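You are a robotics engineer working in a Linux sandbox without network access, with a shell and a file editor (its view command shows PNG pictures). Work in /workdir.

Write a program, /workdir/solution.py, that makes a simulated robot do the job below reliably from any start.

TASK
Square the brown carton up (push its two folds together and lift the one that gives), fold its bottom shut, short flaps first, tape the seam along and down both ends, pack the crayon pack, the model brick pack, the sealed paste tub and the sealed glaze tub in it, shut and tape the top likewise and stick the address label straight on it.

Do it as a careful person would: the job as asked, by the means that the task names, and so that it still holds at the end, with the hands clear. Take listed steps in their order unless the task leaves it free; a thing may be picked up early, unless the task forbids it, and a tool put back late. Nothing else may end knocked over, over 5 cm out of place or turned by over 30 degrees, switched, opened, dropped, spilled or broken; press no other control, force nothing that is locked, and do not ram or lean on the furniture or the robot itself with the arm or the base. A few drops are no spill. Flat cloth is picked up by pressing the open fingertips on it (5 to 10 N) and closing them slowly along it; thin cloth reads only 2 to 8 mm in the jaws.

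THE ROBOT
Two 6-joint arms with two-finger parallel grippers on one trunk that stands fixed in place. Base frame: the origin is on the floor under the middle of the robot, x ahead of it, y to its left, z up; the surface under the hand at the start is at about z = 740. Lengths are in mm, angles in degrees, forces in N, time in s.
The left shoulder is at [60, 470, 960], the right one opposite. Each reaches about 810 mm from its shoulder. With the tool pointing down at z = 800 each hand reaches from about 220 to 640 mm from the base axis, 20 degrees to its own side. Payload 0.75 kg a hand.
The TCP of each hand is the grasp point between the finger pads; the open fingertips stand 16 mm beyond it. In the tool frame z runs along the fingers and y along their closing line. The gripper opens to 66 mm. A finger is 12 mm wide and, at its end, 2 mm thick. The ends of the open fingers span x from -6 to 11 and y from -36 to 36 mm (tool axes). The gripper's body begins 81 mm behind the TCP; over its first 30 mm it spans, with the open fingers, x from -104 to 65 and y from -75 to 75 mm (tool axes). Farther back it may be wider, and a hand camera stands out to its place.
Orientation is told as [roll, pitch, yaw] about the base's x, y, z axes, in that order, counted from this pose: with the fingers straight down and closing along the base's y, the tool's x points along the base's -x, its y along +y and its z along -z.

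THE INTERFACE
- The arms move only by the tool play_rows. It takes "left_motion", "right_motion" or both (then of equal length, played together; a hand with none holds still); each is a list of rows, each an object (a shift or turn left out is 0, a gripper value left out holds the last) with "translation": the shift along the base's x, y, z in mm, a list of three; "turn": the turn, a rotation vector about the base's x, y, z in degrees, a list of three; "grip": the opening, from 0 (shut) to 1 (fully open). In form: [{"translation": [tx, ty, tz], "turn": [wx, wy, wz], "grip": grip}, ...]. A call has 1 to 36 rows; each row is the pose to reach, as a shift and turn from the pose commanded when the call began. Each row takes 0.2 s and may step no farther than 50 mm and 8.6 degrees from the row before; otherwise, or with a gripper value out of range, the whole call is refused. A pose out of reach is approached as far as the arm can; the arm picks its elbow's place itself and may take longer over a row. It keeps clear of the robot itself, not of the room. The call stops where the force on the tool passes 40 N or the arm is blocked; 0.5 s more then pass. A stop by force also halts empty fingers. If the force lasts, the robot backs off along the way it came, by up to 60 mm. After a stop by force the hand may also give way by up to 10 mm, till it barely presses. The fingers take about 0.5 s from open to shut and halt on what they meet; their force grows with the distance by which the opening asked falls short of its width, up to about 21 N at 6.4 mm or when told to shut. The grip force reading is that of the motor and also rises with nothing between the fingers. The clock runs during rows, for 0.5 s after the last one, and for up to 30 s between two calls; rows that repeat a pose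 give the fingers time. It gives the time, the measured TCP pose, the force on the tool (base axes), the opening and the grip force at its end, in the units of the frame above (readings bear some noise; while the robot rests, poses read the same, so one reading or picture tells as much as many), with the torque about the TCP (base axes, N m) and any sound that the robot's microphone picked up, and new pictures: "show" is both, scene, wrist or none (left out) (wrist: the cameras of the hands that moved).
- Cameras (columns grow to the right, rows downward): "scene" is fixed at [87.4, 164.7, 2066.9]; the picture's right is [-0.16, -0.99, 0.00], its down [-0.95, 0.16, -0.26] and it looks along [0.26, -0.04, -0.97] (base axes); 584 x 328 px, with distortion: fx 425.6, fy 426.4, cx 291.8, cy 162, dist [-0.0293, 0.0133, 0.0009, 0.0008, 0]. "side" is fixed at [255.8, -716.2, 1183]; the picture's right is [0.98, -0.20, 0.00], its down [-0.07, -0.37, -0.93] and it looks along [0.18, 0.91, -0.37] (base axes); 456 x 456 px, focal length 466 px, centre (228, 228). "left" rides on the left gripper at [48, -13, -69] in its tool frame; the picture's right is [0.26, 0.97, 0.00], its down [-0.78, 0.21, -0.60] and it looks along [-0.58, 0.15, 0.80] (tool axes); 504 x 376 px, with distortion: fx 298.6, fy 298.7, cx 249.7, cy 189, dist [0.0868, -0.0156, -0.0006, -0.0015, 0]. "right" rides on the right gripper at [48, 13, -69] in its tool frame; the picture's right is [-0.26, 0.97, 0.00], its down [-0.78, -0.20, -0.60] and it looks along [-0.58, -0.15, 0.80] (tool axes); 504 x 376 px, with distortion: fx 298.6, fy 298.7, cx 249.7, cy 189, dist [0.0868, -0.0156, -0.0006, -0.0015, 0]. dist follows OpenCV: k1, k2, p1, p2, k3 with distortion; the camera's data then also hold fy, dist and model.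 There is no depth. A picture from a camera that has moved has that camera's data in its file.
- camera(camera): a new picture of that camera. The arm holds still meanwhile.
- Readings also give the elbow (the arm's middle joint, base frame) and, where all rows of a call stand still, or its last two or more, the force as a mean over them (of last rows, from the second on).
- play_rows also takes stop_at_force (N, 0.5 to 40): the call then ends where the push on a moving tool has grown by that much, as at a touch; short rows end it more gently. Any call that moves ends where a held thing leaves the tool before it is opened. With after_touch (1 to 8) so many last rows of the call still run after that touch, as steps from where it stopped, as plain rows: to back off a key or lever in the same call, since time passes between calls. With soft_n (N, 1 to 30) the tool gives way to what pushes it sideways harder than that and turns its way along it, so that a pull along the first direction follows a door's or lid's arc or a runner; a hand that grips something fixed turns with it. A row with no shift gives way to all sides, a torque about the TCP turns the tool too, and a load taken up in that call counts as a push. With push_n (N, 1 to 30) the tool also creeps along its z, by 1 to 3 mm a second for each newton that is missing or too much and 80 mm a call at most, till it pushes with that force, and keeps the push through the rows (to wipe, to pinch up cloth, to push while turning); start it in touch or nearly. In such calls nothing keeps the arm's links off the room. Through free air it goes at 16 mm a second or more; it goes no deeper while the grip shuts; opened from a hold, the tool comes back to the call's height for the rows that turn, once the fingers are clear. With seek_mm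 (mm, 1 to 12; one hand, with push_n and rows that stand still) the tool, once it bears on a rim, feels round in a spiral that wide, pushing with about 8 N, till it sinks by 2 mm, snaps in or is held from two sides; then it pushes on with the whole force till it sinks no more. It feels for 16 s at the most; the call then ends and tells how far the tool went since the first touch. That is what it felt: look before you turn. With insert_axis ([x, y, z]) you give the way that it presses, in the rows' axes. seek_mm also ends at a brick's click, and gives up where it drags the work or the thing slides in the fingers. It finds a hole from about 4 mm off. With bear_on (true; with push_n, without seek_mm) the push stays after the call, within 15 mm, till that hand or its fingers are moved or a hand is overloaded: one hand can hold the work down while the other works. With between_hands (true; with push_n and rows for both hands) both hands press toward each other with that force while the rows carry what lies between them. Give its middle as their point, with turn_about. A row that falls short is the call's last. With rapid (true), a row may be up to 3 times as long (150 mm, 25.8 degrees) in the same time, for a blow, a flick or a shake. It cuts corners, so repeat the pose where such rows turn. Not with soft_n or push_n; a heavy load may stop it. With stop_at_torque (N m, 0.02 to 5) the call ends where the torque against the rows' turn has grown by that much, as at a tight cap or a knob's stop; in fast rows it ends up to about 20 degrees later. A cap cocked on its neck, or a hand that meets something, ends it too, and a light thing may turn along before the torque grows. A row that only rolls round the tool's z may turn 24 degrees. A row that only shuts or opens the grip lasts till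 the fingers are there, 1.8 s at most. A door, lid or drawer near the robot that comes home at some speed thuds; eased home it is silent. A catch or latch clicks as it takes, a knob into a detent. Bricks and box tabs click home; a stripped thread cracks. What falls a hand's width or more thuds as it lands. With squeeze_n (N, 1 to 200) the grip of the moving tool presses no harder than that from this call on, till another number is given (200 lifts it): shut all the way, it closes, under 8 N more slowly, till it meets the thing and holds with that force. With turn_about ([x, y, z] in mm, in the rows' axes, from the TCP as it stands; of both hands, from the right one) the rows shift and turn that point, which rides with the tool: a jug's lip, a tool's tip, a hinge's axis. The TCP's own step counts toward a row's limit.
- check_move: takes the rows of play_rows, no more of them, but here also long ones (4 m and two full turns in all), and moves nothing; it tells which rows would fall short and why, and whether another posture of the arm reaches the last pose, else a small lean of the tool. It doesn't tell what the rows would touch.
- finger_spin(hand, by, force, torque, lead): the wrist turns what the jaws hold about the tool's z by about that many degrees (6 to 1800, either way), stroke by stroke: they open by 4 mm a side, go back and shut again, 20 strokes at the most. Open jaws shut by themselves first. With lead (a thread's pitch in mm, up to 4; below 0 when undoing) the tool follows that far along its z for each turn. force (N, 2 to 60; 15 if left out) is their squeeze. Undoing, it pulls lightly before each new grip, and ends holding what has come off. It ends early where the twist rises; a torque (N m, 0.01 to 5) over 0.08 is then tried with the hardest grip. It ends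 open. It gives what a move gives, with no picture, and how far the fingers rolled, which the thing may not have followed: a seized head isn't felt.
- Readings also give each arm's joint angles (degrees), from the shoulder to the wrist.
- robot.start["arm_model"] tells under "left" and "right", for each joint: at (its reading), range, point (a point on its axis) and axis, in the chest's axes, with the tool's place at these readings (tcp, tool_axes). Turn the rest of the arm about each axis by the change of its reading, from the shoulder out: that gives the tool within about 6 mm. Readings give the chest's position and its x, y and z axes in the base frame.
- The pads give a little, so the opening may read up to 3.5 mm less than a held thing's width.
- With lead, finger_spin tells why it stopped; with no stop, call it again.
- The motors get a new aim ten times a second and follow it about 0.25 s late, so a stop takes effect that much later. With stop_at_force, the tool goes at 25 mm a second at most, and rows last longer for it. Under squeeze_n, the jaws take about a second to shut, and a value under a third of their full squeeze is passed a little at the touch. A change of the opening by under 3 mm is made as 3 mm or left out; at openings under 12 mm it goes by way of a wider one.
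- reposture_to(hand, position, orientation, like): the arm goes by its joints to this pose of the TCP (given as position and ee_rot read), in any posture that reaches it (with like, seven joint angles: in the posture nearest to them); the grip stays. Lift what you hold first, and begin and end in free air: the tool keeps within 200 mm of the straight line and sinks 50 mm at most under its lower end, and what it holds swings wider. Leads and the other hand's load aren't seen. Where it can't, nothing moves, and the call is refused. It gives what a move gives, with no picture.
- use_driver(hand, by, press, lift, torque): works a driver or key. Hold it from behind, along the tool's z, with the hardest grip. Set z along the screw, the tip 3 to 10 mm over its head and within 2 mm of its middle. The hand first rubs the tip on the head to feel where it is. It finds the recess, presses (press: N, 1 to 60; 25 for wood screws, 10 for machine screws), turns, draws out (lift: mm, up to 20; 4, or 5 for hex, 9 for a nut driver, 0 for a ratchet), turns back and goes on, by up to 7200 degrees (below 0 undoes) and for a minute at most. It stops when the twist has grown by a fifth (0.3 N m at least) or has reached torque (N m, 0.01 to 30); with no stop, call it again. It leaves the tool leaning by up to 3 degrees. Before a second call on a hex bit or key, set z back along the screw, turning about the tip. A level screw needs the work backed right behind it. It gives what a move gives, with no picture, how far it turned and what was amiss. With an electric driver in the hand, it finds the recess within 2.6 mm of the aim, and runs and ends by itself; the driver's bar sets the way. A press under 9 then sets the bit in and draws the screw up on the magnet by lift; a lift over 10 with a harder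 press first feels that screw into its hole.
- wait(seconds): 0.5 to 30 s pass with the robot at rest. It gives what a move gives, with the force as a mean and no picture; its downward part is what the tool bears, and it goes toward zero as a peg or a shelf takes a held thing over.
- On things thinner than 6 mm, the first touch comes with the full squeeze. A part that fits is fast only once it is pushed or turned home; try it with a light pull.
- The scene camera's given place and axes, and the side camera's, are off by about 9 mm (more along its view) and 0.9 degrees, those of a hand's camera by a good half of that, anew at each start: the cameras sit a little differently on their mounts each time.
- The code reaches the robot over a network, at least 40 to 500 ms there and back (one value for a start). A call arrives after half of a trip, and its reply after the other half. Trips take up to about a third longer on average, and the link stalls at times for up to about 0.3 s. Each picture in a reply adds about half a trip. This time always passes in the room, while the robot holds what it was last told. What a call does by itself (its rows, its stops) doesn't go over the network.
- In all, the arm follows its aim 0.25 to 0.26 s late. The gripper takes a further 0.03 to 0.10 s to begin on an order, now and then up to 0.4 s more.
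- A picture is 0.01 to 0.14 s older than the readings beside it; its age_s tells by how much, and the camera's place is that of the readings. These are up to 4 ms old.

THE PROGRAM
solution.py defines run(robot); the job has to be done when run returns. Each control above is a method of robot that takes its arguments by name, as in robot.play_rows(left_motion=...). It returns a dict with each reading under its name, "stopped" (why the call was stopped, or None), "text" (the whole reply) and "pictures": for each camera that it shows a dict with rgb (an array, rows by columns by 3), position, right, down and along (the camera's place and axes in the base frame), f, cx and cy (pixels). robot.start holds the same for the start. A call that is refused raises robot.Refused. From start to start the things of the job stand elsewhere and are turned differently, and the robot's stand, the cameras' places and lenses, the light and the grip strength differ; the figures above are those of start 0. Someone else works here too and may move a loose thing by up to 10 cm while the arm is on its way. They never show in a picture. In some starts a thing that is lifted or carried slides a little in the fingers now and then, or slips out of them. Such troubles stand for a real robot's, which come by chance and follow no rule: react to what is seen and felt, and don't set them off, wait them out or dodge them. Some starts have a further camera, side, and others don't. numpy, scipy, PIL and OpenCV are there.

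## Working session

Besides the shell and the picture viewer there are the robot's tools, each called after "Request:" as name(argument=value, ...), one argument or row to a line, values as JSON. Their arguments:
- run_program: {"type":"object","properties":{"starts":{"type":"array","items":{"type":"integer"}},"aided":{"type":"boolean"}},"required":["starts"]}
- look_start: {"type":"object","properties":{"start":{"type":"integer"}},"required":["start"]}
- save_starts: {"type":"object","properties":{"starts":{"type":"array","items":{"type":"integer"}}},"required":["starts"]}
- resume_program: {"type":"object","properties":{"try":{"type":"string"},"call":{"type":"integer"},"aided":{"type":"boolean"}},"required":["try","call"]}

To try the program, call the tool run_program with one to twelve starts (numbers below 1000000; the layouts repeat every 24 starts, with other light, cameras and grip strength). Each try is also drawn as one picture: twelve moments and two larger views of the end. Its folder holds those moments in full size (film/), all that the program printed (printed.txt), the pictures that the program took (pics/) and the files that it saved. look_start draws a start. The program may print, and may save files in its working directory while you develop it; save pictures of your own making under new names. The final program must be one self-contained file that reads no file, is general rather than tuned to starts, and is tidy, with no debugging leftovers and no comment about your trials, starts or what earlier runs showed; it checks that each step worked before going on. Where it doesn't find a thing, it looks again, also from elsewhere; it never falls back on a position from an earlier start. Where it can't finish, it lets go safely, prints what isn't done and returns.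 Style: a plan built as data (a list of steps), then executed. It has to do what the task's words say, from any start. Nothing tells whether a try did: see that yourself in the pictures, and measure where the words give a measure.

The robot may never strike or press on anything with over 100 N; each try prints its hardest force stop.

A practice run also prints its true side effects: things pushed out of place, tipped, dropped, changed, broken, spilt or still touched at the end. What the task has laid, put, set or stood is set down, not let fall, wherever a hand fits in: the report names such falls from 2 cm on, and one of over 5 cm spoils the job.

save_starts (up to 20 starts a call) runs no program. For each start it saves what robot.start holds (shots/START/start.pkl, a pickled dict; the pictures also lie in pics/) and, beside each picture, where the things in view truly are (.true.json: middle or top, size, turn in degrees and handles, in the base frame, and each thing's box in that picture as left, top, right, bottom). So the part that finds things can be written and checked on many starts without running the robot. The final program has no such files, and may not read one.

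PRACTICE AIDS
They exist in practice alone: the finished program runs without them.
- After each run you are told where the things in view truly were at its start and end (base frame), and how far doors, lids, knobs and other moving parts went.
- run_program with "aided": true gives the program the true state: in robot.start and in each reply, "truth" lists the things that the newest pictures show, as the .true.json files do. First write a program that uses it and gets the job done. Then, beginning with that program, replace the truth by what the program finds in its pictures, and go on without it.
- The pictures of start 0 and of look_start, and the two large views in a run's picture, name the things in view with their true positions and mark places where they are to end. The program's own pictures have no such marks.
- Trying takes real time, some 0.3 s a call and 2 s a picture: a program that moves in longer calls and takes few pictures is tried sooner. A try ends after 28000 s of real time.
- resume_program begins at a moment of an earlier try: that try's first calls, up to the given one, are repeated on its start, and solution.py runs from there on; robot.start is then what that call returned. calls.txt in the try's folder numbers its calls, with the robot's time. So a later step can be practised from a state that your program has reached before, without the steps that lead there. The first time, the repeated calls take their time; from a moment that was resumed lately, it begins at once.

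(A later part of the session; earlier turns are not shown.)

```bash
cd /workdir; ls; wc -l src/*.py; cat src/job.py
```

```text
dev
log.txt
m.png
pics
runs
shots
solution.py
src
start0
tmp
   362 src/arm.py
   118 src/carton.py
   236 src/eyes.py
   184 src/find.py
   603 src/job.py
   265 src/moves.py
    56 src/plan.py
   241 src/sight.py
    95 src/things.py
   102 src/world.py
  2262 total
from find import *

# ---------------------------------------------------------------- the steps of the job

NEAR_EDGE, FAR_EDGE = 330, 612
STANDING, UPRIGHT = TABLE + 50.6 + FLAP, TABLE + TOP
HANGING = STANDING + 22
WRIST_UP = A([0, 0, 0, -150, -50, 0])
# The height at which each thing is gripped, and its place in the carton: along, across, and turned by.
# The tall ones stand in the middle, clear of the short flaps' swing.
SPOTS = {'crayon pack': (20, 55, 5, 0), 'model brick pack': (30, -25, -31, 90), 'paste tub': (36, -25, 41, 0), 'glaze tub': (35, 32, -47, 0)}


def upright(x, y, bearing, z):
    return Pose([x, y, z], rz(bearing))


def lying(frame, opening):
    """The carton with its front wall on the table at frame."""
    carton = Carton(frame @ Pose(R=np.column_stack([Y, Z, X])), opening)
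    return carton.at(carton.pose + (frame([0, 0, BOARD]) - carton.wall('front').p))


def under(carton):
    return Pose([*carton.wall('front').p[:2], TABLE], rz(bearing_of(carton.pose.R[:, 2])))


def on_side(pose):
    return Pose([pose.p[0], pose.p[1] + 20, TABLE + WIDTH / 2], rz(bearing_of(pose.R[:, 0]) - 9) @ rx(90))


def gun_in_hand(grip):
    """Its balls, its load and its roller, in the tool's axes."""
    gun = grip.inv()
    return np.column_stack([gun(GUN_BALLS[:, :3]), GUN_BALLS[:, 3]]), (.3, gun([-110, 35, 0])), gun.p


def choose(first, spread, margins, enough=12, count=260):
    """The place near first whose least margin is greatest; margins yields them for a place."""
    best = (-np.inf, None)
    for change in np.random.default_rng(4).normal(size=(count, len(first))) * np.linspace(0, 1.3, count)[:, None] ** .6:
        least, cost = enough, np.linalg.norm(change)
        for margin in margins(*(first + change * spread)) if enough - cost > best[0] else [-np.inf]:
            least = min(least, margin)
            if least - cost <= best[0]:
                break
        else:
            best = (least - cost, first + change * spread, least)
    return best[1:]


class Job(Finder):
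    def __init__(self, robot):
        super().__init__(robot)
        self.packed, self.grips = {}, {}
        self.sealed, self.gun_home = False, None

    def step(self, name, *arguments):
        getattr(self, name)(*arguments)

    def paths(self, frame, moves):
        paths = {arm: [(frame @ m.poses[k], m.gaps[k]) for m in moves if m.poses[k]] for k, arm in enumerate(self.arms)}
        return {arm: ([pose for pose, _ in paths[arm]], paths[arm][0][1]) for arm in (self.R, self.L) if paths[arm]}

    def approach(self, frame, moves, extra=()):
        for arm, (path, gap) in self.paths(frame, moves).items():
            if moves[0].poses[self.arms.index(arm)]:
                self.travel(arm, path, gap, extra)

    def perform(self, frame, moves):
        for move in moves:
            how = dict({'speed': 60}, **move.how)
            settle, firm = how.pop('settle', False), how.pop('firm', False)
            paths = {arm: frame @ pose for arm, pose in zip(self.arms, move.poses) if pose}
            self.move(paths, forces={arm: frame.R @ f for arm, f in zip(self.arms, move.push) if f is not None},
                      grips={arm: gap for arm, gap in zip(self.arms, move.gaps) if gap is not None}, **how)
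            if settle:
                self.settle(*paths)
            for arm in paths:
                arm.make_up(firm)

    def do(self, frame, moves, extra=()):
        self.approach(frame, moves, extra)
        self.perform(frame, moves[1:])

    def back_off(self, arm):
        """Back along the fingers, or straight up from pressing or with a load, as far as the arm can."""
        way = Z if arm.holds or arm.force[2] < -5 else -arm.target.R[:, 2]
        self.move({arm: arm.target}, forces={arm: NONE})
        for length in (65, 50, 35, 20):
            try:
                return self.move({arm: arm.target + length * way}, speed=50)
            except Unreachable:
                continue

    def pause(self, seconds):
        self.read(self.robot.wait(seconds=seconds))

    def ease(self, frame, moves, carried=None, without=None):
        """How well the arms can make these moves: the least room of the joints (degrees) or clearance (2 mm)."""
        least = np.inf
        blocks = self.obstacles(without)
        for arm, (path, _) in self.paths(frame, moves).items():
            tracks = postures(arm, path, False)
            if not tracks:
                return -50
            track = max(tracks, key=lambda t: min(map(room, t)))
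            own, arm.carried = arm.carried, arm.carried if carried is None else A(carried).reshape(-1, 4)
            space = Space(arm, blocks)
            bends, elbow = track[:, 4] * np.sign(track[0, 4]), track[:, 2].min()
            least = min(least, *map(room, track), bends.min(), *(space.clearance(q, False) / 2 + 2 for q in track), elbow - 58 if without else elbow / 2 - 10)
            arm.carried = own
        return least

    def leeway(self, *cartons):
        """How far they keep from the other things, on the same scale."""
        points = np.vstack([block.rim() for blocks in self.things.values() for block in blocks])
        gaps = [block.distance(points) for carton in cartons for block in carton.blocks().values()]
        return (min(gaps) if min(gaps) > 3 else min(carton.footprint.distance(points) for carton in cartons)) / 2 + 2

    # ---- squaring up

    def line_up(self):
        """Drags the flat carton to where both hands can work on it."""
        def margins(x, y, yaw):
            frame = Pose([x, y, TABLE], rz(yaw))
            yield frame([-126.6, -25, 0])[0] - NEAR_EDGE + 6
            yield farthest - lying(frame, 2).corners[:, 0].max() + 12
            yield self.leeway(lying(frame, 2), lying(frame, 110))
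            yield self.ease(frame, sum(crack_moves(), []))
            yield self.ease(Pose(), hook_moves(lying(frame, 55)))

        if self.carton.opening > 40:
            return
        farthest = max(FAR_EDGE, self.carton.corners[:, 0].max())
        for attempt in range(4):
            now = under(self.see_carton(spread=(5, 5, 2), opening=1))
            (x, y, yaw), least = choose(A([max(now.p[0], 472), now.p[1], 0]), [12, 12, 4], margins, 10)
            if min(margins(*now.p[:2], bearing_of(now.R[:, 0]))) > least - 2 - attempt:
                return
            start, goal = (frame @ Pose([0, -75, 0]) for frame in (now, Pose([x, y, TABLE], rz(yaw))))
            ways = [[start.toward(goal, share) + bow * np.sin(share * np.pi) * Y for share in (.15, .3, .5, .75, 1)] for bow in (0, 12, -12, 25, -25)]
            way = max(ways, key=lambda way: min(8, self.leeway(*(lying(frame @ Pose([0, 75, 0]), 2) for frame in way[:-1]))))
            self.do(start, [press_flat(90), press_flat(6, settle=True), press_flat(0, speed=20), press_flat(0, 8)])
            for frame in way:
                self.perform(frame, [press_flat(0, 8, speed=40, spin=12)])
            self.perform(goal, [press_flat(6, speed=30), press_flat(70)])
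            self.carton = lying(goal @ Pose([0, 75, 0]), 2)
        raise Failed('the flat carton does not get to a good place')

    def open_up(self):
        if self.carton.opening > 40:
            return
        frame = under(self.carton)
        crack, widen, leave = crack_moves()
        self.do(frame, crack)
        flat, views = self.carton, [self.overview(), self.view(self.R)]
        fits = [self.fit_carton(views, flat.opened(a), [5, 8, 3], 5) for a in (4, 26)]
        self.note('crack', *[(round(c.opening), round(f.found), f.shown) for c, f in fits])
        if best_fit(fits)[0].opening < 15:
            raise Failed('the fold has not given')
        self.perform(frame, widen + leave)
        self.carton = self.carton.opened(55)
        if self.see_carton(opening=10).opening < 40:
            raise Failed('the carton has not opened')

    def take_up(self):
        """The right hand takes the carton by a long bottom flap and holds it bottom up."""
        R, carton = self.R, self.carton
        if carton.pose.R[2, 2] > .5:
            self.do(Pose(), carry_moves(carton, carton.pose)[0])
        else:
            self.do(Pose(), hook_moves(carton))
            carton = carton.at(R.target @ pinch(carton.flap('back', 'bottom'), 33, 0).inv() @ carton.pose).turned_over()
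        held = R.target.inv() @ carton.pose
        points = held(carton.pose.inv()(carton.hull.rim(45)))
        R.take('carton', np.column_stack([points, [4] * len(points)]))
        self.check_hold(R, BOARD)
        self.move({R: R.target + 40 * Z})
        self.carton = carton.at(R.target @ held)
        self.go(R, R.ik((self.shearing_place() + 25 * Z) @ held.inv()))
        R.take('carton')
        self.carton = carton.at(R.pose @ held)
        self.check_hold(R, BOARD)
        self.see_carton(spread=(8, 8, 4, 8, 3, 3), opening=6)

    def shearing_place(self):
        def margins(x, y):
            frame = upright(x, y, 90, HANGING)
            yield self.leeway(Carton(frame, opening), Carton(frame, 45))
            yield self.ease(frame, sum(shear_moves(opening, wall), []), ())
            yield x - NEAR_EDGE - 70

        opening, wall = self.carton.opening, self.carton.wall('front').inv() @ self.R.target
        return upright(*choose(A([420, -75]), [15, 25], margins)[0], 90, HANGING)

    def bring_held(self, goal, **how):
        self.move({self.R: goal @ self.carton.pose.inv() @ self.R.target}, **how)
        self.carton = self.carton.at(goal)

    def square_up(self):
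        """Shears the hanging carton beyond square until it stays square, and stands it where it is to be shut."""
        self.take_up()
        frame = self.shearing_place()
        for _ in range(4):
            self.bring_held(frame, speed=40)
            push, back = shear_moves(self.carton.opening, self.carton.wall('front').inv() @ self.R.target)
            self.do(frame, push)
            self.pause(14)
            self.perform(frame, back)
            self.carton = Carton(frame)
            if self.see_carton(spread=(6, 6, 3, 5, 2, 2), opening=6).opening < 93:
                break
        self.park(self.L)
        self.set_carton_down(self.working_place(STANDING)[0])
        if abs(self.see_carton(opening=4).opening - 90) > 4:
            raise Failed('the carton is not square')

    def set_carton_down(self, place):
        R = self.R
        self.bring_held(upright(*place, HANGING), speed=60)
        self.settle(R)
        self.bring_held(upright(*place, STANDING), speed=25)
        R.take(None)
        self.grip({R: 30})
        self.back_off(R)

    # ---- shutting and taping the end that is up

    def elbow_room(self, frame):
        """How far the end of the gun's handle keeps from the left arm while that holds the carton."""
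        tracks = postures(self.L, [frame @ corner_moves()[0][-1].poses[0]])
        ends = A([(frame @ move.poses[1] @ GUN_GRIP.inv())(GUN_BALLS[-1, :3]) for move in tape_moves(GUN_GRIP)[5]])
        points, radii = balls(self.L, tracks[0][0], 0) if tracks else (ends, 0)
        return (np.linalg.norm(points - ends[:, None], axis=2) - radii).min() - GUN_BALLS[-1, 3]

    def work_margins(self, x, y, bearing, z):
        frame = upright(x, y, bearing, z)
        yield self.leeway(self.carton.at(frame)) - 4
        yield self.elbow_room(upright(x, y, bearing - 2.5, z)) / 3 + 2
        yield self.ease(frame, short_moves()) + 3
        yield self.ease(frame, sum(tape_moves(GUN_GRIP), []), gun_in_hand(GUN_GRIP)[0], 'tape gun')
        yield self.ease(frame, long_moves(-16 * (z < STANDING - 20)) + sum(seam_moves(), [])) + 3
        yield self.ease(frame, crease_moves())
        yield self.ease(frame, sum(corner_moves(), []))
        if frame.p[2] > UPRIGHT + 20:
            yield self.ease(Pose(), tumble_moves(self.carton.at(frame), on_side(frame), (35, 0)))

    def work_margin(self):
        pose = self.carton.pose
        return min(self.work_margins(*pose.p[:2], bearing_of(pose.R[:, 0]), pose.p[2]))

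    def carry(self, goal):
        """Sets the carton at goal, by a long flap that stands up or else between both hands; tells whether there was room to."""
        ways = [sum(carry_moves(self.carton, goal, *grip), []) for grip in (('front', 33, 180), ('back', -30, 0)) if abs(self.carton.angles(grip[:1])) < 25]
        ways = [(min(4, self.ease(Pose(), moves)), moves) for moves in ways + [tumble_moves(self.carton, goal, (0, 30))]]
        ease, moves = max(ways, key=lambda way: way[0])
        if ease > 2:
            self.do(Pose(), moves)
            self.carton = self.carton.at(goal)
        return ease > 2

    def working_place(self, z):
        return choose(A([412, -127, 114.5]), [12, 16, 3], lambda *place: self.work_margins(*place, z), 8)

    def bring_to_work(self):
        if self.carton.pose.p[2] > UPRIGHT + 20 and self.carton.angles(SHORT).min() < 48 and abs(self.carton.opening - 90) > 4:
            self.square_up()
        place, least = self.working_place(self.carton.pose.p[2])
        for attempt in range(4):
            margin = self.work_margin()
            if margin > min(least - 2, 4) - attempt or not self.carry(upright(*place, self.carton.pose.p[2])) and margin > 0:
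                return
            self.see_carton(LONG)
        raise Failed('the carton does not get to a good place')

    def stand_long_flaps(self):
        """Gets them upright or a little outward, clear of the short ones' way."""
        peaks = A([30.0, 30.0])
        for _ in range(5):
            angles = self.carton.angles(LONG)[::-1]
            if angles.max() > 3:
                self.do(self.carton.pose, each(*(spread_moves(a, min(a - 8, -30)) for a in angles)))
                self.carton.set(LONG, -12)
            elif angles.min() < -16:
                self.do(self.carton.pose, each(*(raise_moves(a, peak if a < -12 else a + 20) for a, peak in zip(angles, peaks))))
                self.carton.set(LONG, -10)
                peaks += 6
            else:
                return
            self.see_carton(LONG)
        raise Failed('the long flaps do not stand up')

    def fold_short_flaps(self):
        for _ in range(4):
            angles = self.carton.angles(SHORT)
            if angles.min() > 85:
                return
            if angles.min() < 48:
                self.do(self.carton.pose, short_moves(max(0, angles.min() - 10)))
                self.carton.set(SHORT, 68)
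            else:
                self.do(self.carton.pose, crease_moves())
                self.carton.set(SHORT, 93)
            self.see_carton(WALLS)
        raise Failed('the short flaps do not stay down')

    def fold_long_flaps(self):
        """It ends with the left hand holding both down."""
        carton = self.carton
        far, near = carton.angles(LONG) - 2
        self.do(carton.pose, each(long_moves(near), long_moves(far)))
        carton.set(WALLS, 90)
        self.perform(carton.pose, seam_moves()[0])
        if self.see_carton(LONG, (6, 6, 3)).angles(LONG).min() < 82:
            raise Failed('the long flaps do not stay down')
        self.carton.set(LONG, 90)
        if self.work_margin() < -1:
            raise Failed('the carton has moved out of good reach')

    def gun_path(self, gun, grip):
        """From where the hand is on the lying gun till that is lifted, as far as the wrist can follow."""
        return [pose for pose in tipping(gun, grip) if -172 < self.R.ik(pose, WRIST_UP)[3] < -90]

    def fetch_gun(self):
        R = self.R
        path = self.gun_path(self.find('tape gun'), GUN_GRIP)

        def hand(height):
            return Pose((self.places['tape gun'] @ GUN_GRIP).p + height * Z, path[0].R)

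        self.go(R, R.ik(hand(75), WRIST_UP), 56)
        self.settle(R)
        self.places['tape gun'] = self.confirm('tape gun', R)
        path = self.gun_path(self.places['tape gun'], GUN_GRIP)
        self.move({R: hand(12)}, speed=60)
        self.settle(R)
        self.move({R: hand(0)}, speed=25)
        self.grip({R: 0}, hold=5)
        if not 15 < R.gap < 27:
            raise Failed('the hand has missed the handle')
        self.gun_home = self.gun_home or self.places['tape gun']
        del self.things['tape gun']
        self.hold_gun(GUN_GRIP)
        self.move({R: path}, speed=60)
        self.check_hold(R, 21)

    def hold_gun(self, grip):
        self.grips['tape gun'] = grip
        self.R.take('tape gun', *gun_in_hand(grip))

    def measure_gun(self):
        grip, fit = self.gun_grip(self.grips['tape gun'])
        if fit.share < .3:
            raise Failed('the gun does not show in the hand')
        self.hold_gun(grip)
        stages = tape_moves(grip)
        if not postures(self.R, self.paths(self.carton.pose, sum(stages, []))[self.R][0], False):
            raise Failed('the gun has turned too far in the hand')
        return stages

    def roller(self):
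        """Where the readings put its middle, from the middle of the carton's top."""
        return self.carton.pose.inv()(self.R.pose(self.R.point)) - TOP * Z

    def perform_until(self, moves, done):
        return any(self.perform(self.carton.pose, [move]) or done() for move in moves)

    def tape(self):
        frame = self.carton.pose
        stages = tape_moves(self.grips['tape gun'])
        self.approach(frame, sum(stages, []))
        self.perform(frame, self.measure_gun()[0][1:2])
        near, up, over, first, second, down, cut, away = self.measure_gun()
        self.taped = None
        self.perform(frame, near[2:] + up)
        wall = self.roller()[0]
        if not self.perform_until(over, lambda: self.roller()[0] > wall + 6) or self.perform_until(first, lambda: self.roller()[2] < 2):
            raise Failed('the roller has not got onto the top')
        hold, leave = corner_moves()
        self.perform(frame, seam_moves()[1])
        self.do(frame, hold)
        if self.perform_until(second, lambda: self.roller()[2] < 0 or abs(self.roller()[1]) > 14):
            raise Failed('the roller has left the seam')
        self.perform(frame, down)
        self.perform_until(cut, lambda: 'snap' in self.sounds)
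        self.perform(frame, away[:1] + leave)
        self.park(self.L)
        self.perform(frame, away[1:])

    def put_back(self, name):
        arm, pose = next(arm for arm in self.arms if arm.holds == name), self.gun_home if name == 'tape gun' else self.places[name]
        path = self.gun_path(pose, self.grips[name])[::-1] if name == 'tape gun' else [pose @ self.grips[name] + z * Z for z in (80, 25, 0)]
        self.travel(arm, path)
        self.move({arm: path[1:]}, speed=30)
        if arm.gap < 1 and name != 'label':
            raise Failed(f'the {name} has left the hand')
        arm.take(None)
        self.grip({arm: min(66, arm.gap + 30)})
        self.move({arm: arm.target + 100 * Z})
        self.know(name, pose)

    def tidy_gun(self):
        """Brings a gun that has been dropped back to its place."""
        if any(A(self.places['tape gun'].apart(self.gun_home)) > [20, 12]):
            self.fetch_gun()
            self.put_back('tape gun')
        self.gun_home = None

    def see_tape(self):
        """Notes whether tape holds the flaps, and whether it seals them: all along the seam and down both ends."""
        frame = self.see_carton(LONG).pose
        stations = [frame @ Pose([along, 0, TOP]) for along in range(-104, 105, 16)]
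        stations += [frame @ Pose([end * LENGTH / 2, 0, TOP - down], ry(end * 90)) for end in (-1, 1) for down in (12, 22, 32)]
        covers = []
        for aside in (0, 25, -25):
            for arm in self.arms:
                end = frame([-arm.side * LENGTH / 2, 0, TOP - 10])
                covers.append(list(self.tape_cover(self.look(arm, end, bearing_of(end - frame.p) + aside, 45, 260), stations)))
            best = [max((c for c in column if c is not None), default=None) for column in zip(*covers)]
            self.note('tape', [None if b is None else round(b, 2) for b in best])
            if None not in best and min(best) > .25:
                break
        covered = [cover is None or cover > .25 for cover in best]
        self.taped = bool(sum(covered[:-6]) > 4 and self.carton.angles(LONG).max() > 70)
        if self.taped:
            self.carton.set(WALLS, 90)
        self.sealed = self.taped and all(covered)

    def check_tape(self):
        self.see_tape()
        if not self.sealed:
            raise Failed('the tape does not cover the seam and both ends')

    # ---- turning over and packing

    def turn_over(self):
        if not self.taped:
            return
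        if self.carton.pose.R[2, 2] > .5:
            half = on_side(self.carton.pose)
            self.do(Pose(), tumble_moves(self.carton, half, (35, 0)))
            self.carton = self.carton.at(half)
            self.see_carton()

        def margins(x, y, bearing):
            goal = upright(x, y, bearing, UPRIGHT) @ Pose(R=rx(180))
            yield self.leeway(self.carton.at(goal))
            yield self.carton.at(goal).hull.distance(grippers) / 2 + 2
            yield self.ease(Pose(), tumble_moves(self.carton, goal, (35, -40)))
            yield self.ease(upright(x, y, bearing, UPRIGHT), spread_moves(0, -115) + [one(LEFT, tip_at([-22, -25, -35], DOWN @ rz(90)))]) + 2

        grippers = np.vstack([self.places[name]([[0, y, 100] for y in (-78, 0, 78)]) for name in ITEMS if 'pack' in name])
        goal = upright(*choose(A([375, -8, 95]), [8, 10, 3], margins)[0], UPRIGHT) @ Pose(R=rx(180))
        self.do(Pose(), tumble_moves(self.carton, goal, (35, -40)))
        self.carton, self.taped, self.sealed = self.carton.at(goal).turned_over(), False, False
        self.see_carton(WALLS)

    def spread_long_flaps(self):
        for _ in range(3):
            angles = self.carton.angles(LONG)[::-1]
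            if angles.max() < -52:
                return
            self.do(self.carton.pose, each(*(spread_moves(a, -115) for a in angles)))
            self.carton.set(LONG, -66)
            self.see_carton(LONG)
        raise Failed('the long flaps do not stay spread')

    def plan_packing(self, name, foot):
        """The grip that leaves most room for taking the thing and putting it in: that room, its pose on the foot, and the foot at both ends."""
        (length, width, thickness), (height, *place, yaw) = THINGS[name].size, SPOTS[name]
        turns, middle = [Pose(R=rz(a)) for a in range(0, 360, 180 if length > width else 15)], Pose(thickness / 2 * Z)
        feet = [(foot @ t @ middle @ Pose(R=rx(lean)) @ middle.inv(), abs(lean)) for t in turns for lean in ((0, -9, 9, -17, 17) if length > width else (0,))]
        packed = [block for other, pose in self.packed.items() for block in THINGS[other].blocks(self.carton.pose @ pose)]
        space, inside, found = self.space(self.L, width + 10), Space(self.L, packed + [self.carton.blocks()[wall] for wall in WALLS]), []

        def worth(hand, *heights):
            return max([min(*map(room, t), *(space.clearance(q, False) for q in t)) for t in postures(self.L, [hand + z * Z for z in heights], False)], default=-99)

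        for pitch in (-24, -18, -9, 0, 9, 18):
            for along in np.unique(np.linspace(width - length, length - width, 5) / 2):
                grip = tip_at([along, 0, height], ry(pitch) @ DOWN) @ Pose([0, 0, 10])
                picks = [(min(worth(pose @ grip, 60, 0), space.clearance_of(pose @ grip, 66) + 12, 12) - lean / 3, pose) for pose, lean in feet]
                puts = [(min(worth(hand, 130, 60, 0), inside.clearance_of(hand, width) + 6), pose)
                        for pose in (Pose([*place, FLOOR], rz(yaw)) @ t for t in turns) for hand in [self.carton.pose @ pose @ grip]]
                pick, put = (max(choices, key=lambda choice: choice[0]) for choices in (picks, puts))
                found.append((min(pick[0], put[0]) - abs(along) * .05 - abs(pitch) * .03, grip, pick[1], put[1]))
        return max(found, key=lambda choice: choice[0])

    def pack(self, name):
        if name in self.grips and self.note_packed(name):
            return
        L, (length, width, height) = self.L, THINGS[name].size
        middle, pose = Pose(height / 2 * Z), self.find(name)
        blocks = self.things.pop(name)
        worth, grip, foot, spot = self.plan_packing(name, pose @ middle.inv())
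        self.note('packing', worth, turn_of(grip.R @ DOWN), grip.p, spot.p, bearing_of(spot.R[:, 0]))
        if worth < -3:
            raise Failed(f'there is no room to pack the {name}')
        self.travel(L, [foot @ grip + 55 * Z, foot @ grip], 66, blocks)
        self.settle(L)
        foot = self.confirm(name, L) @ pose.inv() @ foot
        self.move({L: foot @ grip + (height - grip([2.8, 0, 16])[2] + 5) * Z})
        self.settle(L)
        self.move({L: foot @ grip}, speed=40)
        self.grip({L: 0}, hold=5)
        middles = grip.inv()([[x, 0, height / 2] for x in np.linspace(width - length, length - width, 3) / 2])
        self.places[name], self.grips[name] = foot @ middle, middle.inv() @ grip
        L.take(name, np.column_stack([middles, [np.hypot(width, height) / 2] * 3]), (.1, middles[1]))
        self.move({L: foot @ grip + 70 * Z}, speed=60)
        self.check_hold(L, width)
        hand = self.carton.pose @ spot @ grip
        self.travel(L, [hand + 135 * Z, hand])
        self.check_hold(L, width)
        self.view(L)
        self.move({L: hand + 45 * Z}, speed=60)
        self.settle(L)
        self.move({L: hand + -Z}, speed=30, persist=0)
        L.take(None)
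        self.grip({L: width + 6})
        self.move({L: hand + 135 * Z}, speed=60)
        self.see_carton()
        if not self.note_packed(name):
            raise Failed(f'the {name} is not in the carton')

    def note_packed(self, name):
        pose = self.see_in_carton(name)
        if pose:
            self.packed[name] = pose
        return pose

    def check_hold(self, arm, width):
        if not max(.8, width - 6) < arm.gap < width + 3:
            raise Failed(f'the {arm.holds} is not in the hand')

    # ---- the label

    def peel_label(self):
        if self.L.holds:
            return
        reach, pull = peel_moves()
        frame = self.find('label')
        self.approach(frame, reach + pull)
        self.settle(self.L)
        self.confirm('label', self.L)
        self.perform(frame, reach[1:] + pull)
        self.grips['label'] = reach[-1].poses[0]
        self.L.take('label', LABEL_BALLS)

    def stick_label(self):
        L, frame = self.L, self.see_carton().pose
        self.do(frame, label_moves()[0][:2])
        slip, fit = self.label_slip(self.look(self.R, L.pose([0, -10, 60]), bearing_of(-frame.R[:, 0]), 45, 300))
        if fit.share < .5:
            L.take(None)
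            raise Failed('the label is not in the hand')
        lay, pin, press = label_moves(slip)
        self.perform(frame, lay[1:])
        L.take(None)
        self.do(frame, pin)
        self.park(L)
        self.perform(frame, press)

    def check_label(self):
        frame = self.see_carton().pose
        view = self.look(self.R, frame([0, LABEL_SIDE, TOP]), rise=75, distance=280)
        pose, _ = STUCK_LABEL.spot(view, frame.p, 110, Pose((frame.p[2] + TOP) * Z))
        pose, fit = STUCK_LABEL.fit([view], pose, [4, 4, 4])
        pose = frame.inv() @ pose
        self.note('label', pose.p, wrap(bearing_of(pose.R[:, 0]), 180), fit.share)
        if fit.share < .5 or abs(wrap(bearing_of(pose.R[:, 0]), 180)) > 6 or abs(pose.p[1]) > 44:
            raise Failed('the label does not lie straight on the top')

    # ---- after a mishap

    def withdraw(self, arm):
        """Out of whatever the hand is at, with what it means to hold."""
        if arm.holds != 'label' and arm.gap < 1:
            arm.take(None)
        if arm.holds == 'carton':
            return self.set_carton_down([*self.carton.pose.p[:2], 90])
        if not arm.holds and 1 < arm.gap < 40:
            self.grip({arm: min(66, arm.gap + 30)}, forces={arm: NONE})
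        if self.carton and self.carton.hull.distance(balls(arm, arm.goal, arm.gap)[0]) < 30:
            self.back_off(arm)

    def clear_hands(self, keep=()):
        for arm in (self.R, self.L):
            self.withdraw(arm)
        self.park()
        for arm in self.arms:
            if arm.holds and arm.holds not in keep:
                self.put_back(arm.holds)
        self.park()

    def recover(self):
        self.clear_hands(keep=['label'])
        if self.gun_home and 'tape gun' not in self.things:
            self.find('tape gun')
        if self.taped is None:
            self.see_tape()
        elif self.carton:
            self.see_carton(WALLS if self.carton.pose.R[2, 2] > .5 else (), opening=10)
```

```bash
cd /workdir; cat src/moves.py src/plan.py
```

```text
from world import *

# ---------------------------------------------------------------- the manoeuvres, as lists of moves in the frame of what they work on


class Move:
    """Poses, forces and openings for the left and the right hand; None leaves one as it is."""

    def __init__(self, poses, push=(None, None), gaps=(None, None), **how):
        self.poses, self.push, self.gaps, self.how = poses, push, gaps, how


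def one(side, pose, push=None, gap=None, **how):
    return Move(*[(None, value) if side > 0 else (value, None) for value in (pose, push, gap)], **how)


def both(pose, push=None, gap=None, right=None, **how):
    """The left hand's move, and the same turned half round for the right hand."""
    return Move((pose, Pose(R=rz(180)) @ (right or pose)), (push, None if push is None else rz(180) @ push), (gap, gap), **how)


def each(left, right):
    """The left hand's part of some moves, together with the right hand's part of others."""
    return [Move((a.poses[0], b.poses[1]), (a.push[0], b.push[1]), a.gaps, **a.how) for a, b in zip(left, right)]


def cos(angle):
    return np.cos(np.radians(angle))


def stride(first, last, most):
    return np.linspace(first, last, int(abs(last - first) / most) + 2)[1:]


LEFT, RIGHT, NONE, SQUARE = -1, 1, np.zeros(3), Carton(Pose())


def on_flap(wall, angle, out, reach):
    return SQUARE.flap(wall, 'top', angle)([0, out, reach])


def into_flap(wall, angle):
    return -SQUARE.flap(wall, 'top', angle).R[:, 1]


def finger_at(place, R, toward, gap, x=2.8):
    """The pose that brings the end of one finger, the one on the side toward, to this place."""
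    return tip_at(place, R, x, np.sign(R[:, 1] @ toward) * gap / 2)


def press_flat(height, force=0.0, **how):
    """Frame: on the table under the flat carton's middle, x toward its top flaps."""
    hands = [tip_at([-35, y, z + height], tilt(bearing, 12), 7.7) for y, z, bearing in ((125, 9, -45), (-125, 12.4, 45))]
    return Move(hands, (-force * Z,) * 2, (50, 50), **how)


def crack_moves():
    """Frame: on the table under the middle of the lying front wall. One hand pins that wall's flap, the other lifts the fold."""
    def pin(inward, z, lean=38):
        return finger_at([inward - 126.6, -25, z], tilt(-10, lean, 90), -Z, 5.6)

    def fold(opening, inward, under):
        return finger_at(A([-100, -110, BOARD]) + rx(-opening) @ [0, inward - 146.6, -under], tilt(65, 40, 90), -Z, 71.6)

    crack = [Move((pin(-8, 90), fold(2, -12, 3.3) + 90 * Z), gaps=(0, 66)),
             Move((pin(-8, 20), fold(2, -12, 3.3) + 15 * Z)),
             Move((pin(-8, 5), fold(2, -10, 1)), speed=25, settle=True), one(RIGHT, fold(2, -10, 7), speed=15),
             one(LEFT, pin(3, 4.5), speed=15), one(LEFT, pin(3, 2), -15 * Z, speed=15, hold=1),
             one(RIGHT, fold(2, 12, 7.5), speed=15)]
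    crack += [one(RIGHT, fold(a, 15, 7.5), speed=25) for a in (6, 12, 20, 30)]
    widen = [one(LEFT, pin(12, 2, 48), -12 * Z, speed=20), one(LEFT, pin(12, 2, 48), -28 * Z, hold=1)]
    widen += [one(RIGHT, fold(a, 20, 5), speed=45) for a in range(40, 111, 10)] + [one(RIGHT, fold(110, 20, 5), hold=10)]
    widen += [one(RIGHT, fold(a, 20, 5)) for a in range(95, 34, -15)]
    leave = [Move((pin(12, 7, 48), fold(35, -15, 15)), (NONE, None)), Move((pin(-30, 20, 45), fold(35, -30, 15) + [-15, 0, 45]))]
    return crack, widen, leave


def pinch(flap, lean, roll):
    return flap @ Pose([0, 0, FLAP - 15], ry(180 + lean) @ rz(roll))


def hook_moves(carton):
    """World frame. Takes the lying carton by its upper bottom flap, rocking it up on the far ends of its flaps."""
    pivot, axis = Pose(carton.flap('front', 'top')([0, BOARD / 2, FLAP])), carton.pose.R[:, 0]
    grips = {a: pivot @ Pose(R=turn(axis * a)) @ pivot.inv() @ pinch(carton.flap('back', 'bottom'), 33, 0) for a in range(0, 29, 7)}
    path = [Pose(grip.p, grips[28].R) + 15 * (1 - a / 28) * Z for a, grip in grips.items()]
    moves = [one(RIGHT, path[0] @ Pose([0, 0, -50]), gap=60), one(RIGHT, path[0], speed=50)]
    return moves + [one(RIGHT, pose, gap=gap) for pose, gap in zip(path[1:], (52, 44, 36, 30))] + [one(RIGHT, path[-1], gap=0, hold=4)]


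def shear_moves(opening, held):
    """Frame: the middle of the hanging carton, which stays there; held is the right hand's pose on the far wall."""
    def hands(angle, out):
        carton = Carton(Pose(), angle)
        push = tip_at(carton.flap('left', 'top', 3)([0, out, 30]), tilt(180 + .8 * max(0, 70 - angle), 30, 180))
        return push, carton.wall('front') @ held

    start = [Move((hands(opening, 35)[0], None), gaps=(0, None)), Move((hands(opening, 12)[0], None))]
    push = [Move(hands(angle, 4)) for angle in stride(opening, 30, 12)]
    back = [Move(hands(angle, 4 if angle < 90 else 12)) for angle in stride(30, 90, 12)]
    return start + push, back + [Move((hands(90, 45)[0] + 30 * Z, None))]


def carry_moves(carton, goal, wall='front', lean=33, roll=180):
    """World frame. Its stages: take the carton by a long flap, bring it to goal, let go."""
    start, end = (pinch(c.flap(wall, 'top'), lean, roll) for c in (carton, carton.at(goal)))
    take = [one(RIGHT, start @ Pose([0, 0, -45]), gap=30), one(RIGHT, start, speed=50, settle=True), one(RIGHT, start, gap=0, hold=4)]
    bring = [one(RIGHT, start + 3 * Z), one(RIGHT, end + 3 * Z, speed=50), one(RIGHT, end, settle=True)]
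    return take, bring, [one(RIGHT, end, gap=30, hold=3), one(RIGHT, end @ Pose([0, 0, -50]))]


def short_moves(start=0.0):
    def at(angle, out=4):
        return tip_at(on_flap('left', angle, out, 60 if angle < 80 else 52), tilt(180, 22, 180))

    moves = [both(at(start, 30), gap=60), both(at(start, 14), settle=True)]
    moves += [both(at(a), 7 * into_flap('left', a), speed=50) for a in stride(start + 5, 115, 20)]
    return moves + [both(at(70), NONE, speed=50), both(at(45, 8)), both(at(40, 8) + 25 * Z)]


def crease_moves():
    """Each hand straddles an end wall and squeezes its flap flat against it, so that the flap stays down afterwards."""
    def at(depth, gap, **how):
        hands = [finger_at(on_flap('left', 0, BOARD / 2, -depth), tilt(180, 24, roll), X, 16) for roll in (-90, 90)]
        return both(hands[0], None, gap, hands[1], **how)

    squeeze = [at(37, gap, hold=2) for gap in (46, 34, 24)] + [at(37, 16, hold=18), at(37, 60, hold=3)]
    return [at(-70, 60), at(-35, 60, settle=True), at(37, 60, speed=30)] + squeeze + [at(-80, 60)]


def on_long_flap(angle, out, reach):
    return tip_at(on_flap('back', angle, out, reach) + np.interp(angle, (0, 20, 45, 90), (-13, -18, -12, 12)) * X, tilt(180, 42 + 4 * cos(angle), -25 * cos(angle) ** 3))


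def long_moves(start=0.0):
    moves = [both(on_long_flap(start, 18, 74), gap=0), both(on_long_flap(start, 14, 68), settle=True)]
    moves += [both(on_long_flap(a, 9 * cos(a) + 1, 62 - a / 11), min(3 + k, 7) * into_flap('back', a), speed=40, firm=True)
              for k, a in enumerate(np.linspace(start, 90, 11)[1:])]
    return moves + [both(on_long_flap(91, 1, 52), -16 * Z, hold=10)]


def seam_moves():
    """While the right hand keeps the far flap down, the left one opens astride the seam; and later it leaves."""
    def astride(gap, z, roll=0):
        return finger_at(on_flap('back', 90, BOARD / 2, 42) + [24 + gap * .7, 0, z], tilt(180, 38 - gap / 5, roll), Y, gap + 3, 7.7)

    hold = [one(LEFT, astride(gap, 4, 20), -4 * Z - gap / 28 * Y, gap, speed=30, hold=1) for gap in (0, 22, 44, 66)]
    hold += [one(LEFT, astride(66, 0), push, speed=20, hold=1) for push in (-6 * Z - 2 * Y, -12 * Z - Y, -24 * Z)]
    hold += [one(RIGHT, Pose(R=rz(180)) @ on_long_flap(91, 1, 52) + [-45, 0, 40], NONE)]
    return hold, [one(LEFT, astride(66, 40) + 10 * X, NONE, speed=40)]


def corner_moves():
    """The left hand holds the carton down beside the gun's lane."""
    def at(z, back=0):
        return tip_at([68, -59, TOP + z], tilt(138, 65, 20), 7.7) @ Pose([0, 0, -back])

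    hold = [one(LEFT, at(25, 70), gap=0), one(LEFT, at(12), settle=True), one(LEFT, at(0), -14 * Z, speed=20), one(LEFT, at(0), -26 * Z, hold=1)]
    return hold, [one(LEFT, at(25, 60), NONE, speed=40)]


GUN_GRIP = tip_at([-175, 33.5, -5], ry(2) @ DOWN @ rz(180))
GUN_BALLS = A([(0, 0, z, 14) for z in (-18, 0, 18)] + [(-14, 22, z, 9) for z in (-20, 0, 20)] + [(-45, 12, 0, 30)]
              + [(*point, 32) for point in ring(30, 0, ROLL, 6)] + [(a, 33.5, 0, 19) for a in (-180, -215, -250, -280)], float)
END, DROP = LENGTH / 2 + 12, -46


def tipping(gun, grip):
    """Held level, the gun would swing down between the fingers; so it is rolled onto its edge, head on the table, and then lifted."""
    edge, swing = Pose([0, -12, -29]), min(0, -4 - bearing_of(gun.R[:, 0]))
    path = [gun @ edge @ Pose(R=rz(swing * u) @ ry(8 * u) @ rx(56 * u)) @ edge.inv() @ grip for u in np.linspace(0, 1, 29)]
    return path + [path[-1] + 80 * Z]


def roll(grip, along, z, lean, push=None, steer=0, **how):
    """The roller's middle to a place on the seam's line, with the handle leaning ahead by lean."""
    gun = Pose([along, 0, TOP + z], rx(steer) @ ry(lean) @ np.column_stack([-Z, -X, Y]))
    return one(RIGHT, gun @ grip, push, **how)


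def tape_moves(grip):
    """Its stages: near the first end, up that, over its edge, along the top in two parts, down the second end, the cut, and away."""
    near = [roll(grip, -175, 30, -45), roll(grip, -160, 18, -55, settle=True), roll(grip, -END - 14, DROP, -55, settle=True)]
    up = [roll(grip, -END, DROP, -55, force * X, speed=15, hold=2) for force in (0, 3, 5, 7)]
    up += [roll(grip, -END, z, lean, 7 * X, speed=20) for z, lean in ((-37, -57), (-27, -60), (-16, -63), (-6, -66))]
    over = [roll(grip, -END, z, -66, 6.5 * X, speed=15) for z in range(2, 36, 5)]
    onto = [roll(grip, -118, 13, -45, 4 * X, speed=15), roll(grip, -112, 12, -25, 3 * X - 5 * Z, speed=15)]
    top = [roll(grip, along, 12, lean, X - force * Z, speed=25) for along, lean, force in
           ((-108, -5, 12), (-98, 1, 17), (-70, 1, 18), (-30, 8, 20), (20, 10, 20), (60, 12, 20), (90, 16, 18))]
    down = [roll(grip, 106, 12, 30, X - 9 * Z, speed=25), roll(grip, END - 2, 10, 38, X - 2 * Z, speed=15)]
    down += [roll(grip, END + 7, z, lean, NONE, speed=20) for z, lean in ((0, 48), (-3, 63), (-6, 78))]
    down += [roll(grip, END, -6, 78, -force * X, speed=15, hold=1) for force in (3, 7)]
    down += [roll(grip, END, z, lean, -7 * X, steer, speed=20, spin=12) for z, lean, steer in ((-20, 78, 2), (-34, 77, 4), (DROP, 76, 6))]
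    cut = [roll(grip, END + 2, DROP, lean, -3 * X, max(0, lean - 50) / 4, speed=20, spin=10) for lean in (60, 50, 44, 38, 32, 26)]
    away = [roll(grip, END + 25, DROP + 5, 30, NONE, speed=30), roll(grip, END + 25, 30, 30), roll(grip, 0, 80, 0)]
    return near, up, over, onto + top[:3], top[3:], down, cut, away


def tumble_moves(carton, goal, hold):
    """World frame. Both hands clamp the end walls at hold and give the carton a quarter turn about its long axis."""
    up = unit((carton.pose.R[2] + goal.R[2]) * [0, 1, 1])

    def clamp(pose, out=0, force=0, **how):
        hands = []
        for end in (1, -1):
            R = axes(-end * X * cos(9) - up * cos(81), np.cross(up, X))
            hands.append(pose @ tip_at([end * (LENGTH / 2 + out), *hold], R @ rz(180 * (R[:, 0] @ up > 0)), 7.7))
        return Move(hands, (-force * pose.R[:, 0], force * pose.R[:, 0]), (50, 50), **how)

    middle = Pose([0, *hold])
    poses = [(carton.pose @ middle).toward(goal @ middle, share) @ middle.inv() for share in np.linspace(0, 1, 7)]
    poses = [pose + max(0, TABLE + 11 - carton.at(pose).corners[:, 2].min()) * Z for pose in poses]
    moves = [clamp(carton.pose, 25), clamp(carton.pose, 3, settle=True), clamp(carton.pose, 0, 7, speed=20)]
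    return moves + [clamp(pose, 0, 7) for pose in poses] + [clamp(goal + -Z, 0, 7, speed=25), clamp(goal, 25, speed=30)]


def spread_moves(start, peak):
    def at(angle, inward=0, reach=62):
        return tip_at(on_flap('back', angle, -4.5 - inward, reach) + 15 * X, tilt(180, 30))

    moves = [both(at(start, 12, 100), gap=0), both(at(start, 12), settle=True)]
    moves += [both(at(a), -6 * into_flap('back', a), speed=40) for a in np.linspace(start, peak, 9)[1:]]
    eased = at(max(peak, -65), 14) if peak < -65 else at(start, 12)
    return moves + [both(at(peak), hold=15), both(eased, NONE, speed=40), both(eased + 80 * Z)]


def raise_moves(start, peak):
    def at(angle, out=0, up=0):
        R = tilt(180, 36)
        return finger_at(on_flap('back', angle, BOARD / 2, FLAP) + [20 + max(angle, 0) / 2.5, out, up] + 12 * R[:, 2], R, Y, 44)

    moves = [both(at(start, 9, 45), gap=44), both(at(start, 9), settle=True), both(at(start), speed=20)]
    moves += [both(at(a), -6 * Y, speed=40) for a in np.linspace(start, peak, 8)[1:]]
    return moves + [both(at(peak - 35), NONE, speed=40), both(at(peak - 35, 0, 50))]


def peel_moves():
    """Frame: the label's middle on its feeder, x toward the feeder's back."""
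    def at(inward, z=0, tip=75):
        return tip_at([inward - 57, 0, z], tilt(0, tip, 90))

    reach = [one(LEFT, at(-45, 70), gap=30), one(LEFT, at(-30, 3)), one(LEFT, at(-8), settle=True), one(LEFT, at(17), speed=25, settle=True), one(LEFT, at(17), gap=0, hold=4)]
    return reach, [one(LEFT, at(0, 6), speed=15), one(LEFT, at(-30, 15), speed=20), one(LEFT, at(-100, 60), speed=40), one(LEFT, at(-100, 150, 65), speed=40)]


LABEL_BALLS = A([(x, y, z, 12) for x in (-26, 2, 30) for y, z in ((0, 30), (-5, 60), (-14, 90), (-22, 105))], float)
LABEL_SIDE = 36


def label_moves(slip=Pose()):
    """The left hand lays the label along the near flap; the right one pins its free end, then presses it on all over."""
    def laying(along, z):
        return tip_at([along, LABEL_SIDE, TOP + z], tilt(180, 65, 90)) @ slip.inv()

    def dab(along, z, push=None, **how):
        return one(RIGHT, tip_at([along, LABEL_SIDE, TOP + z], tilt(0, 22), 7.7), push, **how)

    lay = [one(LEFT, laying(18, 110)), one(LEFT, laying(18, 85), settle=True)]
    lay += [one(LEFT, laying(*at), speed=25) for at in ((18, 62), (26, 45), (36, 25), (40, 10), (40, 4))]
    pin = [dab(-42, 50, gap=40), dab(-42, 10, settle=True), dab(-42, 0, speed=15), dab(-42, 0, -8 * Z, hold=2)]
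    pin += [one(LEFT, laying(40, 7), gap=8, hold=3), one(LEFT, laying(62, 8), speed=15), one(LEFT, laying(110, 12), speed=30), one(LEFT, laying(170, 60))]
    press = [dab(-42, 12, NONE, speed=30)]
    for along in (-21, 0, 22, 46):
        press += [dab(along, 8), dab(along, 0, -8 * Z, speed=15, hold=2), dab(along, 12, NONE, speed=30)]
    return lay, pin, press + [dab(20, 80)]
from job import *

# ---------------------------------------------------------------- the plan

# A stage is tried again from its first step, unless the job's named attribute tells that it is done after all.
Stage = namedtuple('Stage', 'what steps unless needed', defaults=('', True))


def shut_and_tape(end):
    return [Stage(f'fold the short {end} flaps', [('stand_long_flaps',), ('bring_to_work',), ('stand_long_flaps',), ('fold_short_flaps',)]),
            Stage(f'shut and tape the {end}', [('bring_to_work',), ('fold_long_flaps',), ('fetch_gun',), ('tape',), ('put_back', 'tape gun'),
                                               ('check_tape',)], unless='sealed'),
            Stage('leave the tape gun in its place', [('tidy_gun',)], needed=False)]


PLAN = [Stage('get ready', [('calibrate',), ('survey',)]),
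        Stage('square the carton up', [('line_up',), ('open_up',), ('square_up',)]),
        *shut_and_tape('bottom'),
        Stage('turn the carton over', [('turn_over',), ('spread_long_flaps',)]),
        *[Stage(f'pack the {name}', [('pack', name)]) for name in ITEMS],
        *shut_and_tape('top'),
        Stage('stick the label on', [('peel_label',), ('stick_label',)]),
        Stage('get the label straight', [('check_label',)], needed=False),
        Stage('clear the hands', [('park',)])]
TRIES = 4


def attempt(job, steps):
    """Works through some steps, and tells whether all of them succeeded."""
    for name, *arguments in steps:
        try:
            job.step(name, *arguments)
        except (Failed, job.robot.Refused) as trouble:
            print(f'{name}: {trouble}')
            return False
    return True


def achieve(job, stage):
    return attempt(job, stage.steps) or any(
        attempt(job, [('recover',)]) and (getattr(job, stage.unless, False) or attempt(job, stage.steps)) for _ in range(TRIES))


def carry_out(job, plan):
    undone = []
    for stage in plan:
        if any(earlier.needed for earlier in undone):
            undone.append(stage)
        elif not achieve(job, stage):
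            undone.append(stage)
            any(attempt(job, [('clear_hands',)]) for _ in range(TRIES))
    print('Not done: ' + '; '.join(stage.what for stage in undone) if undone else 'The carton is packed, taped and labelled.')


def run(robot):
    carry_out(Job(robot), PLAN)
```

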